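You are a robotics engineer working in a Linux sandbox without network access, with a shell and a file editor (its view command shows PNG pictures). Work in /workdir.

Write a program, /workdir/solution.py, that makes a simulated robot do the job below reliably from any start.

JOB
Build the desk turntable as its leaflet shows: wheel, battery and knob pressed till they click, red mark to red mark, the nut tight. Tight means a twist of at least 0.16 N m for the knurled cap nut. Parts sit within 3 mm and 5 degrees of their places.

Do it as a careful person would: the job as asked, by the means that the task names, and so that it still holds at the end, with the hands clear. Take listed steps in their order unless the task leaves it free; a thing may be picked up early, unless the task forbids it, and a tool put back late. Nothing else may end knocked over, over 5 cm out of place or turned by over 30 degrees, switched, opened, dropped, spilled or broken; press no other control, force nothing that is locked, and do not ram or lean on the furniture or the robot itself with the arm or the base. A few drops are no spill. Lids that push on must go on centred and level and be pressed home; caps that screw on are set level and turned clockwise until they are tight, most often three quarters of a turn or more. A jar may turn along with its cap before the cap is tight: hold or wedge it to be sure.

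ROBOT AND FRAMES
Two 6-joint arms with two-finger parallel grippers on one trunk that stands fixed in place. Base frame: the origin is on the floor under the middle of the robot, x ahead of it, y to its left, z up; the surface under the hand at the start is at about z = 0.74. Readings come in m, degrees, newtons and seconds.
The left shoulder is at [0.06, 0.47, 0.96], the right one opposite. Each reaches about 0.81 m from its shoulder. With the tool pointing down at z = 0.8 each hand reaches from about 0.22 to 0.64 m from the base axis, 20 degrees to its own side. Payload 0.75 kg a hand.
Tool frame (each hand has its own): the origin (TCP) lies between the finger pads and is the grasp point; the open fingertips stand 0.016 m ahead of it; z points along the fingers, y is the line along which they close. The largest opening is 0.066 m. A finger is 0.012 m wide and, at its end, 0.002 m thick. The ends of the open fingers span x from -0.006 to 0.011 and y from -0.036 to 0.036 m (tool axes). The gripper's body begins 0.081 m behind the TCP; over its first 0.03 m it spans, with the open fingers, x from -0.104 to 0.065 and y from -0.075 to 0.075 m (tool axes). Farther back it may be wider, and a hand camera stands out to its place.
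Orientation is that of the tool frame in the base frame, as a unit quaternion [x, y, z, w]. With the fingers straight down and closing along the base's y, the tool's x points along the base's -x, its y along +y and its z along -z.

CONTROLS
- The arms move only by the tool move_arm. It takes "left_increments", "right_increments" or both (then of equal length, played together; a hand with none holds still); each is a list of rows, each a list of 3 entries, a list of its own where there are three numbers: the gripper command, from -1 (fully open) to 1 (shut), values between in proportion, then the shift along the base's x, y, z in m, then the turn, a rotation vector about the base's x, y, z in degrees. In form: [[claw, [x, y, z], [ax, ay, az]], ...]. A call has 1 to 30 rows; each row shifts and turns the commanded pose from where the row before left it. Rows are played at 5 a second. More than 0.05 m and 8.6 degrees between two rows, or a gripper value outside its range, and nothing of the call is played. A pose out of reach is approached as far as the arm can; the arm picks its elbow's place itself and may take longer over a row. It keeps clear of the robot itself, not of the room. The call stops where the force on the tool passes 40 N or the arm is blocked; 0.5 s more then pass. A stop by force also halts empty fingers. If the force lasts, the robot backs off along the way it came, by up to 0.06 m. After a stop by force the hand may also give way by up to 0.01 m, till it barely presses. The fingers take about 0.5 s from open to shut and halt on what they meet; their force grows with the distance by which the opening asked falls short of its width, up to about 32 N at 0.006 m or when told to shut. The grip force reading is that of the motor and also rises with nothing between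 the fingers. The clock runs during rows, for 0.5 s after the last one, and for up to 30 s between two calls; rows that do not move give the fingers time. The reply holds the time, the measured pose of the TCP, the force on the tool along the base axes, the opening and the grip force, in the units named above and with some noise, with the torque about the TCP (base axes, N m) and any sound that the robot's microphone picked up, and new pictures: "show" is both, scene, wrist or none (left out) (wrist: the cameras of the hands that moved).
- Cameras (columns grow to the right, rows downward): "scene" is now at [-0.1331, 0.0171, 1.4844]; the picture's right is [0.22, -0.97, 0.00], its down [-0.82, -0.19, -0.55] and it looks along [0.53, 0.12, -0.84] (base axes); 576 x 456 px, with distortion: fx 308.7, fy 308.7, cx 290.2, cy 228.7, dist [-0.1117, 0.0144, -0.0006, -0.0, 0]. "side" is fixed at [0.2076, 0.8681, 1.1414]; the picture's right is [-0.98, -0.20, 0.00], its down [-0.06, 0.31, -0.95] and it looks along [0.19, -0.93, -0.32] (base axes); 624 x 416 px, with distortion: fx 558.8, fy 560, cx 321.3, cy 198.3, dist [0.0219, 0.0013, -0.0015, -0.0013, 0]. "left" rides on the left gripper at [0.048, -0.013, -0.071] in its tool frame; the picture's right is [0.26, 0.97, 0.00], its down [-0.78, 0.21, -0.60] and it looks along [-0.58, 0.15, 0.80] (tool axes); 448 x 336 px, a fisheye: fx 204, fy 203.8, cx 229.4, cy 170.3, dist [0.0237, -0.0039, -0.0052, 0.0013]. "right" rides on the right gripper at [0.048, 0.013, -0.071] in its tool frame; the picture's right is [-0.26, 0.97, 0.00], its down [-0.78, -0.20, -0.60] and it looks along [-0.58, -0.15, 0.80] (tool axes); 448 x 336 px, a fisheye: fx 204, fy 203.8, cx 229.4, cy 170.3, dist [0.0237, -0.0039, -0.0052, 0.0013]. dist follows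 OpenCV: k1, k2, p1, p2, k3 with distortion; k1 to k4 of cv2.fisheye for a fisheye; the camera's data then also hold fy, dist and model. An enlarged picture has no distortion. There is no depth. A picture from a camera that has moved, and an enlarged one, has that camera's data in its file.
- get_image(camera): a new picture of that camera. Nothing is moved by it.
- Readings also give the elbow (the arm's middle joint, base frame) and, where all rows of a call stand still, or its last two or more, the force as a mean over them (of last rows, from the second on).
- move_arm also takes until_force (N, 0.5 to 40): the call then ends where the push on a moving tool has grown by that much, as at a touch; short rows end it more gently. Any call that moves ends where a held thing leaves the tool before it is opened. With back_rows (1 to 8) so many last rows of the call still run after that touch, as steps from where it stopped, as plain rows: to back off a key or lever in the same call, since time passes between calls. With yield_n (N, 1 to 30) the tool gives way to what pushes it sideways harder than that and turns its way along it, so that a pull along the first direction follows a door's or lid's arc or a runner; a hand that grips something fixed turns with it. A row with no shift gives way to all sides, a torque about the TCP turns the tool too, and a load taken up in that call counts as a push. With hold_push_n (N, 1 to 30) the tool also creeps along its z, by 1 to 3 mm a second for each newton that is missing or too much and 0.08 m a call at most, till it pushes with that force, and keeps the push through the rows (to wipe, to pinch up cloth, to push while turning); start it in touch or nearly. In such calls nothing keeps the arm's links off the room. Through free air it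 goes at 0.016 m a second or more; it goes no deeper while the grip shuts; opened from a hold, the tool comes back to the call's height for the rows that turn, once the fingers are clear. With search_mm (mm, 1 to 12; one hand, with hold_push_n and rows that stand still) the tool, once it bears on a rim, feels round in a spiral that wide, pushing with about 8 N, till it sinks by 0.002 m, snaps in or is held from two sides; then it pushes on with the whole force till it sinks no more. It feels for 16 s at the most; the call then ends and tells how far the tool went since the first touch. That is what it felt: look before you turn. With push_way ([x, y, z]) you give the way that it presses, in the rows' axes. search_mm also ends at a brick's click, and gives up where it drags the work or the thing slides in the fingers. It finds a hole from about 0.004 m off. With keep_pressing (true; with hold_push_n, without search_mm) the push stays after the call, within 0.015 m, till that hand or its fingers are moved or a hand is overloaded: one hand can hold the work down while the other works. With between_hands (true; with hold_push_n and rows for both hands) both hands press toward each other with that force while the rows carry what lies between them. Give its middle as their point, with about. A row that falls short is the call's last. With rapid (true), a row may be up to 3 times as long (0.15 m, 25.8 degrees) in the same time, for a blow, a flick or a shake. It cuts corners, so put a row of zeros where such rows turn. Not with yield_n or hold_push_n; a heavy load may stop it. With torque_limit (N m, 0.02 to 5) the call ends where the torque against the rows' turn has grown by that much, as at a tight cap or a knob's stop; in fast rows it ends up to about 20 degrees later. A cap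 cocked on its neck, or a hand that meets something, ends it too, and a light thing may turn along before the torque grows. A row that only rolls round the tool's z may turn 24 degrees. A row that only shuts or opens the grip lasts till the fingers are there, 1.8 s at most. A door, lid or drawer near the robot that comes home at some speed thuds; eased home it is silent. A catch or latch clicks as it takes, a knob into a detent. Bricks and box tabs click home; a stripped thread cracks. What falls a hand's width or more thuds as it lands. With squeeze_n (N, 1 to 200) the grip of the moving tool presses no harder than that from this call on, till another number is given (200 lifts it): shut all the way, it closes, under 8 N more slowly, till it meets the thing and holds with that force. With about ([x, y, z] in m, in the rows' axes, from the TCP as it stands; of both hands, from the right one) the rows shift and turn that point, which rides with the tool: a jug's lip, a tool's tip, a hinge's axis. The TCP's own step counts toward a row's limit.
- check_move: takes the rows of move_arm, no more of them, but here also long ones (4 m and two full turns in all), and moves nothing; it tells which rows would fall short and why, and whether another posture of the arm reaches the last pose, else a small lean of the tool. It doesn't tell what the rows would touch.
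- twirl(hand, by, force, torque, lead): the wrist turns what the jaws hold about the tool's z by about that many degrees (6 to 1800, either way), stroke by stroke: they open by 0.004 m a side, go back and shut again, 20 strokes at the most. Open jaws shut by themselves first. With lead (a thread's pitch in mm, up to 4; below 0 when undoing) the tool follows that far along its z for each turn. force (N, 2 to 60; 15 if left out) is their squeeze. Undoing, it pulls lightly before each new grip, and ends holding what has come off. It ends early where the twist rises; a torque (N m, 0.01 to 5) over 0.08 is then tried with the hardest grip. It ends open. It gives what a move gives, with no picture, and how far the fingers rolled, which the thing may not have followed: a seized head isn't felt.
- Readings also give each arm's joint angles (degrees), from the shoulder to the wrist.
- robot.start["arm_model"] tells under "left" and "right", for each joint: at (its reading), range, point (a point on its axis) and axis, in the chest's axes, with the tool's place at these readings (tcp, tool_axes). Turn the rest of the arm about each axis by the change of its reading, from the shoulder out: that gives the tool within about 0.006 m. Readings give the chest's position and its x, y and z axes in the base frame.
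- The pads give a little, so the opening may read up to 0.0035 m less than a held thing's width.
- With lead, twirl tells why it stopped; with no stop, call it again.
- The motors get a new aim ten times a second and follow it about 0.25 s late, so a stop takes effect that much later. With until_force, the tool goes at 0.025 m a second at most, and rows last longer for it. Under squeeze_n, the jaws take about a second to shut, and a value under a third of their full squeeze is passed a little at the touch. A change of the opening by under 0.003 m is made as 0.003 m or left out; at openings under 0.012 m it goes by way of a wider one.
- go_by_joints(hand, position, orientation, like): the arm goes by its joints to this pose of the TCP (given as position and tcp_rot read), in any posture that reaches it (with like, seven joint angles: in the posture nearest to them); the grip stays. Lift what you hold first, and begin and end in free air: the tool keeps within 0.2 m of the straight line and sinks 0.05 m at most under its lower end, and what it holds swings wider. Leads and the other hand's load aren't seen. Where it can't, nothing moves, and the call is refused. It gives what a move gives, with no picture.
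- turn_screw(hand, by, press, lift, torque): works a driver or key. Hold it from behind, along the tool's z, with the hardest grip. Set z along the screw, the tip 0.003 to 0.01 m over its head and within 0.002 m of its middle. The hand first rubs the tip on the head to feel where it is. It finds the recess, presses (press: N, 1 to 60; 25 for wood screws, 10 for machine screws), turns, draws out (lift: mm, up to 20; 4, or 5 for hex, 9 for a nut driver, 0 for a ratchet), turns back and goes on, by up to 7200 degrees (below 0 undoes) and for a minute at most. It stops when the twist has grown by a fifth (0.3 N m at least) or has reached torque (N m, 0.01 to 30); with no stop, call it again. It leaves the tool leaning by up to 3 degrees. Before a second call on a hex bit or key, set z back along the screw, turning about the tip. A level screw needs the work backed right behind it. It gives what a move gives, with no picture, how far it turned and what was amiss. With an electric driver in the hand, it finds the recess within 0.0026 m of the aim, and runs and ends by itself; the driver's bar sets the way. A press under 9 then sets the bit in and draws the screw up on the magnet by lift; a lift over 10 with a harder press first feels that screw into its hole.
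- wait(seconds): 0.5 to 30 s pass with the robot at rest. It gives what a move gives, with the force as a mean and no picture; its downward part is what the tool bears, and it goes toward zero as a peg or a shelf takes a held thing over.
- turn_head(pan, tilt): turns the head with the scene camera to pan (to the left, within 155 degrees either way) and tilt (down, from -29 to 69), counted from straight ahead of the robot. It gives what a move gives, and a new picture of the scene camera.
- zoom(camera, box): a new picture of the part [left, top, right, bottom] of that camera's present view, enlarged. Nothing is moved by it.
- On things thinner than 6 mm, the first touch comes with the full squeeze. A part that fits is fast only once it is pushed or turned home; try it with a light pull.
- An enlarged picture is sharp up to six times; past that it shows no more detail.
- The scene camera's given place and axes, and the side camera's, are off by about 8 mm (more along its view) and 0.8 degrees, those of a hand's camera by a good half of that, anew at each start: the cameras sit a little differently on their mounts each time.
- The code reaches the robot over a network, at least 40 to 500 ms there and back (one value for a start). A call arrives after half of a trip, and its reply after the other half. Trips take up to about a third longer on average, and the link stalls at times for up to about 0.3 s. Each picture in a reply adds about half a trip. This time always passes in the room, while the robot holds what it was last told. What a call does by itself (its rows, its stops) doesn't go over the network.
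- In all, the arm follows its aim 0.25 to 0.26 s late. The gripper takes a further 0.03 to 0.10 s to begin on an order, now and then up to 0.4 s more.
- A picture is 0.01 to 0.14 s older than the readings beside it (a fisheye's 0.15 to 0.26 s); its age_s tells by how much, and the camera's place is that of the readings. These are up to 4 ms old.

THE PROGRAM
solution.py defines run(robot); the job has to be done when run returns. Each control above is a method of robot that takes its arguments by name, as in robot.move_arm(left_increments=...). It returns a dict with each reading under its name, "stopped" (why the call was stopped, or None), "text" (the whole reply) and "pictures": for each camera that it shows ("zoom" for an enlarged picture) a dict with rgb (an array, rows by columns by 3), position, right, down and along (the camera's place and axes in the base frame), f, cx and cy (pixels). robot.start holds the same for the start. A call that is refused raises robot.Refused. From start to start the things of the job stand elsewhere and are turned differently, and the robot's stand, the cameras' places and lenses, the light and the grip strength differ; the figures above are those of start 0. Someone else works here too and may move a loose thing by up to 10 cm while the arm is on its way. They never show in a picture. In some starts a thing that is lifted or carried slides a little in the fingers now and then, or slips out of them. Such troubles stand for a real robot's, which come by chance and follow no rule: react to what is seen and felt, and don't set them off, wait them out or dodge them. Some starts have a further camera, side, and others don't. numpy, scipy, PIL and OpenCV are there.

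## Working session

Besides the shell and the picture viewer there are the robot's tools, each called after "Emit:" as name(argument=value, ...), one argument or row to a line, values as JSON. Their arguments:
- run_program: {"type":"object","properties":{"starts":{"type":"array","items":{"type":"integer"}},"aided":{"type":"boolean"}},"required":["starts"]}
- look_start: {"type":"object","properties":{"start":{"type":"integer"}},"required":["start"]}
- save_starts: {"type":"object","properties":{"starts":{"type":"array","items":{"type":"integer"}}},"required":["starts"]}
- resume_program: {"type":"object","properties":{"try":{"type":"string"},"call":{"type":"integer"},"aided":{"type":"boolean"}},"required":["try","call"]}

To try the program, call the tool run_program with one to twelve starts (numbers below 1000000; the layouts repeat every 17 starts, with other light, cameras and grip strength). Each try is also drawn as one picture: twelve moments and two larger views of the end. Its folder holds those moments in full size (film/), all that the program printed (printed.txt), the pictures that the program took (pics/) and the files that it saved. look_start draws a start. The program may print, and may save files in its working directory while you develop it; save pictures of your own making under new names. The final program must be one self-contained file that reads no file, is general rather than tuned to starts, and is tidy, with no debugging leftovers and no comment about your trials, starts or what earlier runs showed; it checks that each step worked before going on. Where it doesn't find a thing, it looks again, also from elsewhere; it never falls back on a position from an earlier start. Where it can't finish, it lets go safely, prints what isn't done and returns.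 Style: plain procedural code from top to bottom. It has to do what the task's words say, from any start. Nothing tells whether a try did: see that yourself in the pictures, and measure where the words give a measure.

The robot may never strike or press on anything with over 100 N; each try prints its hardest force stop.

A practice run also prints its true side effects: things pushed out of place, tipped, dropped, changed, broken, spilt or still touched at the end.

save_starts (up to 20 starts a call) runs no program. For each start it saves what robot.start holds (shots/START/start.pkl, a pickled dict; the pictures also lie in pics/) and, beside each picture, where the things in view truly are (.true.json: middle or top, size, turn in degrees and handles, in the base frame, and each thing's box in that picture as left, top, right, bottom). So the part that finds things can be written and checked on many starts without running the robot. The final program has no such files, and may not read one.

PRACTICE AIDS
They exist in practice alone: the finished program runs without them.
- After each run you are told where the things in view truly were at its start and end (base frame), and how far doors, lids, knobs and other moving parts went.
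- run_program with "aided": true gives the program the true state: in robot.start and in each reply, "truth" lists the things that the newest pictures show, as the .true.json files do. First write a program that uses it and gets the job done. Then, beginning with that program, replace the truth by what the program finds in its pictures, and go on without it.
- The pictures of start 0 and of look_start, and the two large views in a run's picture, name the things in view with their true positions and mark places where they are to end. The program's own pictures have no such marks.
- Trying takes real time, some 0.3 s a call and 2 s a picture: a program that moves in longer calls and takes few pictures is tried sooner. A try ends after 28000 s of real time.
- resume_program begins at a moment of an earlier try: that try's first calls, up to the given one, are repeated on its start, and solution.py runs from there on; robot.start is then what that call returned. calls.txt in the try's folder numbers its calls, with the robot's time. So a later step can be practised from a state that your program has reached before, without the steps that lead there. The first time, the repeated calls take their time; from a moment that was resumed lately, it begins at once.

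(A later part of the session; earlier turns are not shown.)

```bash
cd /workdir; sed -n 1,620p dev/main.py
```

```text
"""Builds the desk turntable.

Every part is found by fitting its outline to the pictures. The base is pulled into easy reach,
and the parts are fitted in the leaflet's order, each one checked before the next.
Lengths are in mm, angles in degrees, forces in N; a pose is a 4 x 4 matrix.
"""
from itertools import product

import cv2
import numpy as np
from numpy.linalg import inv, norm
from scipy.optimize import least_squares
from scipy.spatial import ConvexHull
from scipy.spatial.transform import Rotation

TABLE = 740.0
SIDE = {'left': 1, 'right': -1}
OTHER = {'left': 'right', 'right': 'left'}
UP = np.array([0.0, 0.0, 1.0])

ARMS = {}    # for each hand: its readings, its command, its calibration and what it holds
THINGS = {}  # the pose of each thing that lies on the table
WORLD = {}   # the maps of the table, the head camera's data, and how far the job has got


# ---------------------------------------------------------------- geometry

def unit(v):
    return v / (norm(v, axis=-1, keepdims=True) + 1e-12)


def shift(p):
    T = np.eye(4)
    T[:3, 3] = p
    return T


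def turn(axis, angle):
    """A turn about axis 0, 1 or 2."""
    T = np.eye(4)
    i, j = (axis + 1) % 3, (axis + 2) % 3
    T[i, i] = T[j, j] = np.cos(np.radians(angle))
    T[j, i] = np.sin(np.radians(angle))
    T[i, j] = -T[j, i]
    return T


def pose(R, p):
    T = shift(p)
    T[:3, :3] = R
    return T


def apply(T, points):
    return np.asarray(points, float) @ T[:3, :3].T + T[:3, 3]


def raised(T, height):
    return shift(UP * height) @ T


def twisted(T, step, about):
    """T shifted by step[:3] and turned by step[3:] about a point."""
    R = Rotation.from_rotvec(step[3:], degrees=True).as_matrix()
    return pose(R, about + step[:3] - R @ about) @ T


def offset(T, start, about=None):
    """The step by which twisted() takes start to T."""
    about = start[:3, 3] if about is None else about
    D = T @ inv(start)
    return np.r_[apply(D, about) - about, Rotation.from_matrix(D[:3, :3]).as_rotvec(degrees=True)]


def angle_between(a, b):
    return np.degrees(np.arccos(np.clip(unit(a) @ unit(b), -1, 1)))


def heading(v):
    return np.degrees(np.arctan2(v[1], v[0]))


def on_table(x, y, yaw=0):
    return shift([x, y, TABLE]) @ turn(2, yaw)


# ---------------------------------------------------------------- shapes
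# A shape has edges (two ends and the normals of the two faces) and convex solids.

def circle(r, z, x=0, y=0, n=32):
    a = np.arange(n) * 2 * np.pi / n
    r = r / np.cos(np.pi / n) ** 0.67
    return np.c_[x + r * np.cos(a), y + r * np.sin(a), np.full(n, z)]


def rectangle(width, length, z, x=0, y=0, r=0, n=6):
    return np.array([[x + sx * (width / 2 - r) + r * np.cos(a), y + sy * (length / 2 - r) + r * np.sin(a), z]
                     for k, (sx, sy) in enumerate([(1, 1), (-1, 1), (-1, -1), (1, -1)])
                     for a in (k + np.linspace(0, 1, n if r else 1)) * np.pi / 2])


def solid(points):
    """The convex hull of the points, without edges."""
    points = np.array(points, float)
    planes = np.unique(ConvexHull(points).equations.round(4), axis=0)
    middle = (points.min(0) + points.max(0)) / 2
    body = planes[:, :3], -planes[:, 3], middle, norm(points - middle, axis=1).max()
    return {'edges': np.zeros((0, 4, 3)), 'solids': [body]}


def loft(*rings):
    """The convex body through rings of equally many points."""
    v = np.array(rings, float)
    w = np.roll(v, -1, 1)
    side = unit(np.cross(w[1:] - v[:-1], v[1:] - w[:-1]))
    cap = np.tile(UP, (1, v.shape[1], 1))
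    face = np.concatenate([-cap, side, cap])
    edges = np.concatenate([np.stack([v, w, face[:-1], face[1:]], 2).reshape(-1, 4, 3),
                            np.stack([v[:-1], v[1:], side, np.roll(side, 1, 1)], 2).reshape(-1, 4, 3)])
    return {'edges': edges, 'solids': solid(v.reshape(-1, 3))['solids']}


def lathe(*profile, x=0, y=0, n=32):
    return loft(*[circle(r, z, x, y, n) for r, z in profile])


def block(width, length, bottom, top, x=0, y=0, r=0):
    return loft(rectangle(width, length, bottom, x, y, r), rectangle(width, length, top, x, y, r))


def mark(ring, normal=UP, closed=True):
    """A line drawn on a face."""
    v = np.array(ring, float)
    n = np.tile(unit(np.array(normal, float)), (len(v), 1))
    edges = np.stack([v, np.roll(v, -1, 0), n, 0 * n], 1)
    return {'edges': edges if closed else edges[:-1], 'solids': []}


def moved(shape, T):
    R = T[:3, :3]
    edges = shape['edges'] @ R.T
    edges[:, :2] += T[:3, 3]
    return {'edges': edges,
            'solids': [(n @ R.T, d + n @ R.T @ T[:3, 3], apply(T, c), r) for n, d, c, r in shape['solids']]}


def join(*shapes):
    return {'edges': np.concatenate([np.zeros((0, 4, 3))] + [s['edges'] for s in shapes]),
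            'solids': [body for s in shapes for body in s['solids']]}


def inside(points, solids, grow):
    """Which of the points lie in one of the solids, grown by a margin."""
    result = np.zeros(len(points), bool)
    for normals, distances, _, _ in solids:
        result |= (points @ normals.T < distances + grow).all(1)
    return result


def hidden(points, eye, solids, grow):
    """Which of the points have one of the solids, grown by a margin, between them and the eye."""
    result = np.zeros(len(points), bool)
    if not solids or not len(points):
        return result
    ray = eye - points
    way = unit(ray)
    to_solid = np.array([body[2] for body in solids])[:, None] - points
    along = np.maximum((to_solid * way).sum(2), 0)
    reach = np.array([body[3] for body in solids])[:, None] + 1.5 * max(grow, 0)
    near = (to_solid ** 2).sum(2) - along ** 2 < reach ** 2
    for i in np.nonzero(near.any(1))[0]:
        normals, distances = solids[i][:2]
        k = np.nonzero(near[i] & ~result)[0]
        rate = ray[k] @ normals.T
        t = (distances + grow - points[k] @ normals.T) / np.where(np.abs(rate) < 1e-9, 1e-9, rate)
        enters = np.where(rate <= -1e-9, t, 0).max(1, initial=0)
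        result[k] = enters < np.where(rate > -1e-9, t, 1).min(1, initial=1)
    return result


# ---------------------------------------------------------------- the kit
# Each part's own frame has z up as it is fitted and its origin under its middle;
# a roller's has z along the axle and its origin in the middle.

SPINDLE = np.array([-45.0, 0.0, 0.0])
FORKS = [shift(SPINDLE) @ turn(2, a) @ shift([50, 0, 0]) for a in (180, 60, -60)]


def fork_shape(floor):
    pieces = []
    for x in (-9.3, 9.3):
        pieces.append(block(5, 15.7, floor, floor + 11.7, x))
        pieces += [loft(rectangle(5, 5.5, floor + 11.7, x, side * 5.1), rectangle(5, 2.9, floor + 21, x, side * 6.6))
                   for side in (-1, 1)]
    return join(*pieces)


def pin_shape(x, y, top):
    return lathe((2.9, 14), (2.9, top - 0.8), (2.1, top), x=x, y=y, n=16)


def cap_shape(bottom, top):
    """One of the motor's two end plates."""
    return loft(*[rectangle(28 - 2 * inset, 28 - 2 * inset, z, r=3.1 - inset)
                  for inset, z in ((0.6, bottom), (0, bottom + 0.6), (0, top - 0.6), (0.6, top))])


SHAFT = lathe((2.45, 30), (2.45, 39), (1.45, 40), n=16)

SHAPES = {
    'base': join(
        block(250, 150, 0, 14, r=12.2),
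        lathe((5, 14), (5, 70.3), (4.3, 71), x=-45, n=20), lathe((4, 71), (4, 79.8), (2.8, 81), x=-45, n=20),
        mark(rectangle(28.6, 28.6, 14.01, 40.3)), mark(rectangle(22.6, 50.5, 14.01, 100, 25)),
        mark(rectangle(22, 6.3, 14.1, 100, 56.6)),
        pin_shape(50, 33, 28), pin_shape(50, -33, 28), pin_shape(100, -48, 26),
        *[moved(fork_shape(14), T) for T in FORKS]),
    'holder': join(
        block(60, 180, 0, 12, r=6),
        *[moved(fork_shape(11), shift([0, y, 0]) @ turn(2, 90)) for y in (-60, 0, 60)]),
    'roller': join(
        lathe((10.5, -6), (12, -4.5), (12, 4.5), (10.5, 6)), lathe((3, -12.7), (3, 12.7), n=16)),
    'motor': join(
        cap_shape(0, 6.7), block(26.9, 26.9, 6.7, 22.3, r=2.9), cap_shape(22.3, 30), SHAFT),
    'bearing': join(
        lathe((13, 0), (13, 26.5), (12.5, 27)), mark(circle(6.2, 27.01)), mark(circle(6.2, -0.01), -UP)),
    'wheel': join(
        lathe((13.5, 0), (15, 1.5), (15, 12.5), (13.5, 14)), mark(circle(9, 14.01))),
    'platter': join(
        lathe((70, 0), (70, 8), n=48), lathe((18, 8), (18, 30)), mark(circle(5.4, 30.01))),
    'nut': lathe((14, 0), (14, 14.5), (12.5, 16)),
    'guard': join(
        block(36, 82, 41.5, 44, r=8), block(12, 40, 44, 56, r=3.2), block(3, 64, 0, 41.5, x=16.3),
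        lathe((8, 0), (8, 41.5), y=33, n=20), lathe((8, 0), (8, 41.5), y=-33, n=20)),
    'knob': lathe((11, 0), (11, 18.5), (9.5, 20)),
    'battery': join(
        loft(rectangle(20, 48, 0, r=0.3, n=2), rectangle(22, 50, 1, r=1, n=2),
             rectangle(22, 50, 29, r=1, n=2), rectangle(20, 48, 30, r=0.3, n=2)),
        mark(rectangle(19, 8.2, 30.05, y=19))),
}

MIDDLES = {kind: (shape['edges'][:, 0].min(0) + shape['edges'][:, 0].max(0)) / 2 for kind, shape in SHAPES.items()}
SIZES = {kind: norm(shape['edges'][:, 0] - MIDDLES[kind], axis=1).max() for kind, shape in SHAPES.items()}

NAMES = ['base', 'platter', 'holder', 'guard', 'battery', 'wheel', 'knob', 'bearing', 'motor',
         'roller 1', 'roller 2', 'roller 3', 'nut']

# Colour against the mat (logarithms of red / green, blue / green and brightness), and its spread.
TONES = {
    'base': ((0.09, -0.02, -0.3), (0.04, 0.04, 0.25)),
    'holder': ((0.09, -0.02, -0.3), (0.04, 0.04, 0.25)),
    'platter': ((0.12, -0.04, -1.25), (0.15, 0.15, 0.45)),
    'guard': ((0.3, -1.35, -0.45), (0.15, 0.45, 0.45)),
    'battery': ((-0.55, 0.5, -0.5), (0.35, 0.2, 0.5)),
    'wheel': ((1.0, -0.6, -0.6), (0.4, 0.45, 0.5)),
    'knob': ((-0.6, -0.53, -0.55), (0.25, 0.15, 0.5)),
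    'bearing': ((0.25, -1.4, -0.75), (0.12, 0.5, 0.45)),
    'motor': ((0.05, 0.0, -1.4), (0.2, 0.2, 0.5)),
    'roller': ((0.13, -0.14, 0.15), (0.05, 0.05, 0.25)),
    'nut': ((0.095, -0.05, -0.02), (0.035, 0.04, 0.3)),
}

# The ways a thing may lie, the usual ones first, and the turn after which it looks the same again (0: round).
UPRIGHT, ON_SIDE, UPSIDE_DOWN = np.eye(4), turn(1, 90), turn(1, 180)
RESTS = {
    'base': [(UPRIGHT, 360)],
    'holder': [(UPRIGHT, 180)],
    'platter': [(UPRIGHT, 0)],
    'guard': [(UPRIGHT, 360)],
    'battery': [(ON_SIDE, 180), (UPRIGHT, 180), (turn(0, 90), 180)],
    'wheel': [(UPRIGHT, 0), (UPSIDE_DOWN, 0), (ON_SIDE, 360)],
    'knob': [(UPRIGHT, 0), (UPSIDE_DOWN, 0), (ON_SIDE, 360)],
    'bearing': [(UPRIGHT, 0), (ON_SIDE, 180)],
    'motor': [(UPRIGHT, 90), (ON_SIDE, 360)],
    'roller': [(ON_SIDE, 180), (turn(1, 43), 360), (UPRIGHT, 0)],
    'nut': [(UPRIGHT, 0), (UPSIDE_DOWN, 0), (ON_SIDE, 360)],
}

# The leaflet's steps: the part and its seat in the base's frame.
STEPS = [('roller', T @ shift([0, 0, 29.5]) @ turn(1, 90)) for T in FORKS] + [
    ('motor', shift([40.3, 0, 7.5])),
    ('bearing', shift(SPINDLE + 14.3 * UP)),
    ('wheel', shift([40.3, 0, 38.5])),
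    ('platter', shift(SPINDLE + 41.3 * UP)),
    ('nut', shift(SPINDLE + 71.5 * UP)),
    ('guard', shift([50, 0, 14])),
    ('knob', shift([100, -48, 14])),
    ('battery', shift([100, 25, 8])),
]

# One finger in the tool's frame, the hand being shut: its outline in the hand's camera, and its body.
FINGER = join(
    mark([[-16.66, 3.91, -25], [-2.5, 0.07, 16], [7.76, 0.15, 17.4], [14.3, 16.3, -16.5]], (0.6, 0, -0.8),
         closed=False),
    solid([[-2.5, 0, 16], [7.8, 0, 17.4], [7.8, 1, 17.4], [-2.5, 1, 16],
           [-20, 5, -35], [22, 5, -35], [-14, 25, -35], [18, 25, -35]]),
    solid([[-20, 5, -33], [21, 5, -29], [-14, 25, -33], [19, 24, -27], [26, 5, -36], [26, 24, -35], [28, 5, -45],
           [28, 26, -45], [-24, 6, -45], [-24, 26, -45], [22, 7, -81], [22, 26, -81], [-20, 7, -81], [-20, 26, -81]]))


def fingers_shape(opening):
    return join(*[moved(FINGER, pose(np.diag([1, side, 1]), [0, side * opening / 2, 0])) for side in (1, -1)])


# ---------------------------------------------------------------- arms
# Joints: waist, shoulder, elbow, forearm roll, wrist pitch, tool roll.

UPPER_ARM, ELBOW_BEND = np.hypot(60, 300), heading([300, 60])
FOREARM, HAND = 300.0, 199.7
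WIDEST = 66.0
CRUISE = 165.0                                       # the height over the table at which the hands travel
STIFFNESS = np.array([43, 265, 227, 78, 37, 10.4])   # N m / rad
PARKED = np.array([-5.0, -20, 115, 0, 85, 0])
FLANGE = shift([0.6, 0, 0])                          # the fingers' frame in that of the readings


def shoulder(hand):
    return np.array([60.0, 470.0 * SIDE[hand], 960.0])


def chain(hand, q):
    """The tool's pose, and the place and the axis of each joint."""
    s = -SIDE[hand]
    waist = shift(shoulder(hand)) @ turn(2, s * q[0])
    elbow = waist @ turn(1, q[1]) @ shift([60, 0, 300]) @ turn(1, q[2] - 90)
    wrist = elbow @ shift([FOREARM, 0, 0]) @ turn(0, s * q[3])
    tool = wrist @ turn(1, q[4]) @ turn(0, s * q[5]) @ shift([HAND, 0, 0]) @ turn(1, 90)
    places = np.array([T[:3, 3] for T in (waist, waist, elbow, wrist, wrist, wrist)])
    axes = np.array([s * UP, waist[:3, 1], waist[:3, 1], s * wrist[:3, 0], wrist[:3, 1], s * tool[:3, 2]])
    return tool, places, axes


def forward(hand, q):
    return chain(hand, q)[0]


def inverse(hand, T, longest=UPPER_ARM + FOREARM - 0.01):
    """The joint angles that give a tool pose, or a stack of poses; out of reach, those of the stretched arm."""
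    s = -SIDE[hand]
    x, y, z = (T[..., :3, 3] - HAND * T[..., :3, 2] - shoulder(hand)).T
    span = np.clip(np.sqrt(x * x + y * y + z * z), 50, longest)
    rise = np.arccos((UPPER_ARM ** 2 + span ** 2 - FOREARM ** 2) / (2 * UPPER_ARM * span))
    bend = np.arccos((span ** 2 - UPPER_ARM ** 2 - FOREARM ** 2) / (2 * UPPER_ARM * FOREARM))
    waist, upper = np.arctan2(y, x), np.arctan2(np.hypot(x, y), z) - rise
    forearm = Rotation.from_euler('ZY', np.stack([waist, upper + bend - np.pi / 2], -1))
    W = (forearm.inv().as_matrix() @ T[..., :3, :3]).T
    q = [s * waist, upper, bend, s * np.arctan2(W[2, 1], -W[2, 2]), np.arccos(np.clip(W[2, 0], -1, 1)),
         s * np.arctan2(W[1, 0], -W[0, 0])]
    return np.degrees(q).T + [0, -ELBOW_BEND, ELBOW_BEND, 0, 0, 0]


def joints_for(hand, T):
    """The joint readings at which the fingers truly have the pose T."""
    return inverse(hand, T @ inv(FLANGE), 600) - ARMS[hand]['zero']


def reading_error(hand):
    """What takes the pose that is read to the true one, in the arm's present posture."""
    arm = ARMS[hand]
    return forward(hand, arm['joints'] + arm['zero']) @ inv(forward(hand, arm['joints']))


def tool_pose(hand):
    return reading_error(hand) @ ARMS[hand]['read'] @ FLANGE


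def height_over(hand, target):
    return tool_pose(hand)[2, 3] - target[2, 3]


def note(reply):
    """Takes over the readings of a reply, and counts the clicks heard."""
    WORLD['clicks'] += any(sound in str(reply.get('heard')) for sound in ('snap', 'click'))
    for hand, arm in ARMS.items():
        R = Rotation.from_quat(reply[hand + '_tcp_rot']).as_matrix()
        arm['read'] = pose(R, 1000 * np.array(reply[hand + '_position']))
        arm['joints'] = inverse(hand, arm['read'])
        arm['opening'] = 1000 * reply[hand + '_gripper_width']
    return reply


def command_for(hand, q, way, push=(0, 0, 0)):
    """The pose to ask for so that the joints, moving the given way, come to rest at q and push with a force."""
    tool, places, axes = chain(hand, q)
    reach = norm((places[3] - places[0])[:2]) / 1000
    sag = np.array([0.1, 0.05 - 2.95 * reach, -0.12, 0, -0.2, 0.14])
    friction = np.array([0.11, 0.38 + 1.5 * reach, 0.43, 0.15, 0.25, 0.15])
    torque = np.cross(axes, tool[:3, 3] - places) @ push / 1000
    return forward(hand, q + sag + friction * way + np.degrees(torque / STIFFNESS) + ARMS[hand]['trim'])


def halted(hand):
    """After a stop the robot holds the hand where it is, by a command that lies above it by about the arm's sag."""
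    arm = ARMS[hand]
    sag = offset(command_for(hand, arm['joints'], 0), arm['read'])
    arm['command'] = twisted(arm['read'], sag * 12 / max(norm(sag[:3]), 12), arm['read'][:3, 3])


def play(robot, hand, commands, still=2):
    """Sends the hand through the commanded poses. Tells whether it was not stopped on the way."""
    arm = ARMS[hand]
    rows = []
    for command in commands:
        step = offset(command, arm['command'])
        count = int(max(norm(step[:3]) / 48, norm(step[3:]) / 8.4)) + 1
        rows += [[arm['claw'], (step[:3] / count / 1000).tolist(), (step[3:] / count).tolist()]] * count
        arm['command'] = command
    rows += [[arm['claw'], [0, 0, 0], [0, 0, 0]]] * still
    for first in range(0, len(rows), 30):
        if note(robot.move_arm(**{hand + '_increments': rows[first:first + 30]}))['stopped']:
            halted(hand)
            return False
    return True


def line(hand, start, end, pace):
    """The joint readings along a straight line, pace mm apart."""
    step = offset(end, start)
    count = int(max(norm(step[:3]) / pace, norm(step[3:]) / 6)) + 1
    return [joints_for(hand, twisted(start, step * k / count, start[:3, 3])) for k in range(1, count + 1)]


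def follow(robot, hand, path, push=(0, 0, 0), still=2):
    """Moves the joints along a path, first taking up their friction."""
    path = np.array([ARMS[hand]['joints'], *path])
    ahead = np.arange(len(path))
    ways = np.clip((path[np.minimum(ahead + 2, len(path) - 1)] - path[np.maximum(ahead - 2, 0)]) / 0.15, -1, 1)
    return play(robot, hand, [command_for(hand, q, way, push) for q, way in zip(path, ways)], still)


def glide(robot, hand, target, pace=12, push=(0, 0, 0), still=2):
    return follow(robot, hand, line(hand, tool_pose(hand), target, pace), push, still)


def settle(robot, hand, target, within=0.7, tries=4):
    """Brings the fingers to the target through free air, learning what the arm lacks of its command.
    Tells whether they got near it unhindered."""
    arm = ARMS[hand]
    for _ in range(tries):
        error = offset(tool_pose(hand), target)
        if norm(error[:2]) < within and abs(error[2]) < 1.5 * within and norm(error[3:]) < 1.5:
            break
        unhindered = glide(robot, hand, target)
        arm['trim'] = np.clip(arm['trim'] + 0.5 * (joints_for(hand, target) - arm['joints']), -2, 2)
        if not unhindered or height_over(hand, target) > 12:
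            return False
    return norm((tool_pose(hand) - target)[:2, 3]) < within + 5


def aloft(T):
    return raised(T, max(TABLE + CRUISE - T[2, 3], 0))


def arc(hand, target):
    """Poses along the joints' easiest way from over the hand to over the target, high over everything."""
    start, end = joints_for(hand, aloft(tool_pose(hand))), joints_for(hand, aloft(target))
    count = int(np.max(np.abs(end - start) / [4, 5, 6, 7, 7, 7])) + 2
    return [aloft(forward(hand, q + ARMS[hand]['zero']) @ FLANGE) for q in np.linspace(start, end, count)]


def travel(robot, hand, target, over=None):
    """Goes straight up, along the arc or the poses given, and straight down to the target."""
    over = over or arc(hand, target)
    path = line(hand, tool_pose(hand), over[0], 30) + [joints_for(hand, T) for T in over[1:]]
    return follow(robot, hand, path + line(hand, over[-1], target, 25), still=3)


def claw_for(opening):
    return 1 - 2 * min(opening, WIDEST) / WIDEST


def set_jaws(robot, hand, opening, rows=3):
    ARMS[hand]['claw'] = claw_for(opening)
    return play(robot, hand, [], rows)


def roll(robot, hand, angle, pace, **limits):
    """Rolls the tool clockwise about its own axis, and rests. Returns the reply."""
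    arm = ARMS[hand]
    count = int(abs(angle) / pace) + 1
    rows = [[arm['claw'], [0, 0, 0], (arm['command'][:3, 2] * angle / count).tolist()]] * count
    rows += [[arm['claw'], [0, 0, 0], [0, 0, 0]]] * 2
    reply = note(robot.move_arm(**{hand + '_increments': rows}, **limits))
    arm['command'] = arm['command'] @ turn(2, angle)
    if reply['stopped']:
        halted(hand)
    return reply


def jump(robot, hand, q):
    """Goes by the joints, high in free air; afterwards the command is known exactly."""
    T = forward(hand, q)
    try:
        note(robot.go_by_joints(hand=hand, position=(T[:3, 3] / 1000).tolist(), like=np.insert(q, 2, 0).tolist(),
                                orientation=Rotation.from_matrix(T[:3, :3]).as_quat().tolist()))
        ARMS[hand].update(command=T, trim=np.zeros(6))
    except robot.Refused:
        travel(robot, hand, T)


def park(robot, hand):
    """Takes the hand out of the head camera's way."""
    if np.abs(ARMS[hand]['joints'] - PARKED).max() > 5 and glide(robot, hand, aloft(tool_pose(hand)), pace=25, still=0):
        jump(robot, hand, PARKED)


# ---------------------------------------------------------------- pictures

RIM = 60   # pixels round the edge maps


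def camera_pose(picture):
    u, _, v = np.linalg.svd(np.c_[picture['right'], picture['down'], picture['along']])
    return pose(u @ v, 1000 * np.array(picture['position']))


def zoom(robot, camera, box):
    """An enlarged picture, with the camera's corrected pose and what of the robot hides things in it."""
    picture = robot.zoom(camera=camera, box=[int(edge) for edge in box])['pictures']['zoom']
    view = {'image': cv2.GaussianBlur(picture['rgb'].astype('f4'), (0, 0), 0.8), 'f': picture['f'],
            'centre': np.array([picture['cx'], picture['cy']]) - 0.5, 'given': camera_pose(picture),
            'source': camera, 'blinds': []}
    if camera == 'scene':
        view['camera'] = view['given'] @ WORLD['head fix']
    else:
        arm = ARMS[camera]
        view['camera'] = reading_error(camera) @ view['given'] @ arm['eye fix']
        view['tool'] = view['camera'] @ inv(arm['eye'])
        view['blinds'] = moved(fingers_shape(arm['opening']), view['tool'])['solids']
    return view


def look(robot, camera, point, radius):
    """An enlarged picture of what lies within radius of the point."""
    if camera == 'scene':
        lens, place = WORLD['lens'], camera_pose(WORLD['lens']) @ WORLD['head fix']
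    else:
        lens, place = ARMS[camera]['lens'], tool_pose(camera) @ ARMS[camera]['eye']
    p = apply(inv(place), point)
    rim = np.clip((p[:2] + radius * np.array([[-1, 0], [0, -1], [1, 0], [0, 1]])) / max(p[2], 20), -1.3, 1.3)
    r = norm(rim, axis=1, keepdims=True) + 1e-9
    rim *= np.arctan(r) / r if lens['model'] == 'fisheye' else 1 + lens['dist'][0] * r ** 2 + lens['dist'][1] * r ** 4
    edges = (rim * lens['f'] + [lens['cx'], lens['cy']])[[0, 1, 2, 3], [0, 1, 0, 1]]
    height, width = lens['rgb'].shape[:2]
    return zoom(robot, camera, np.clip(edges, [0, 0, 40, 40], [width - 40, height - 40, width, height]))


def project(view, points):
    p = (points - view['camera'][:3, 3]) @ view['camera'][:3, :3]
    return view['f'] * p[..., :2] / np.maximum(p[..., 2:], 1e-3) + view['centre']


def in_picture(view, pixels, margin=3):
    height, width = view['image'].shape[:2]
    return ((pixels > margin) & (pixels < [width - 1 - margin, height - 1 - margin])).all(-1)


def sample(view, pixels):
    pixels = pixels.astype('f4')
    return cv2.remap(view['image'], pixels[..., 0], pixels[..., 1], cv2.INTER_LINEAR, borderMode=cv2.BORDER_REPLICATE)


def outline(shape, X, view, blinds=(), spacing=4):
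    """Points along the edges that show of the shape at pose X: in its own frame, as pixels, and their normals."""
    eye = apply(inv(X), view['camera'][:3, 3])
    a, b, n1, n2 = shape['edges'].transpose(1, 0, 2)
    sight = eye - (a + b) / 2
    way = unit(sight)
    face1, face2 = (n1 * way).sum(1), (n2 * way).sum(1)
    crease = (face1 > 0) & ((n1 * n2).sum(1) < 0.9)
    shows = np.where(n2.any(1), ((face1 > 0) != (face2 > 0)) | crease, face1 > 0.12)
    length = shows * norm(np.cross(b - a, way), axis=1) * view['f'] / norm(sight, axis=1) / spacing
    ends = np.cumsum(length)
    at = np.arange(0.5, ends[-1])
    k = np.searchsorted(ends, at)
    own = b[k] - ((ends[k] - at) / length[k])[:, None] * (b[k] - a[k])
    points = apply(X, own)
    pixels = project(view, points)
    seen = in_picture(view, pixels)
    seen[seen] = ~hidden(own[seen], eye, shape['solids'], -0.12)
    seen[seen] = ~hidden(points[seen], view['camera'][:3, 3], view['blinds'] + list(blinds), 0.5)
    along = unit(project(view, points + 0.1 * unit(b[k] - a[k]) @ X[:3, :3].T) - pixels)[seen]
    return own[seen], pixels[seen], np.c_[-along[:, 1], along[:, 0]]


def edges_across(view, pixels, normals, reach):
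    """The four strongest edges along each normal: how far off they are, and how strong."""
    steps = np.arange(-reach - 2, reach + 3)
    across = pixels[:, None] + steps[:, None] * normals[:, None]
    along = np.c_[normals[:, 1], -normals[:, 0]][:, None]
    profile = sum(sample(view, across + t * along) for t in (-3, -1.5, 0, 1.5, 3)) / 5
    slope = norm(profile[:, 2:] - profile[:, :-2], axis=2) / 3.5
    before, here, after = slope[:, :-2], slope[:, 1:-1], slope[:, 2:]
    strength = np.where((here > before) & (here >= after) & (here > 1.6), here, 0)
    place = steps[2:-2] + 0.5 * (before - after) / np.minimum(before - 2 * here + after, -1e-6)
    best = np.argsort(-strength, 1)[:, :4]
    strength = np.take_along_axis(strength, best, 1)
    return np.where(strength > 0.12 * strength[:, :1], np.take_along_axis(place, best, 1), 1e3), strength


def fit(shape, X, views, freedom, blinds=(), reaches=(8, 4, 3), expected=None, spacing=4):
    """Moves the shape from pose X onto the edges in the views. It keeps near the expected pose, by freedom
    (mm and degrees on each axis). Returns the pose and the share of its outline that lies on edges."""
    expected = X if expected is None else expected
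    middle = shape['edges'][:, 0].mean(0)
    stiffness = np.diag(1 / np.array(freedom, float) ** 2)
    for reach in reaches:
        found = [(view, *outline(view.get('shape', shape), X, view, blinds, spacing)) for view in views]
        found = [(view, own, pixels, normals, *edges_across(view, pixels, normals, reach))
                 for view, own, pixels, normals in found if len(own) > 5]
        if not found:
            return X, 0.0
        for scale in np.geomspace(reach / 2, max(0.6, reach / 6), 5):
            about = apply(X, middle)
            A, b, misses = stiffness.copy(), -stiffness @ offset(X, expected, apply(expected, middle)), []
            for view, own, pixels, normals, place, strength in found:
                points, camera = apply(X, own), view['camera']
                miss = place - ((project(view, points) - pixels) * normals).sum(1)[:, None]
                weight = np.minimum(strength / 6, 1) / (1 + (miss / scale) ** 2) ** 2
                best = np.arange(len(own)), weight.argmax(1)
```

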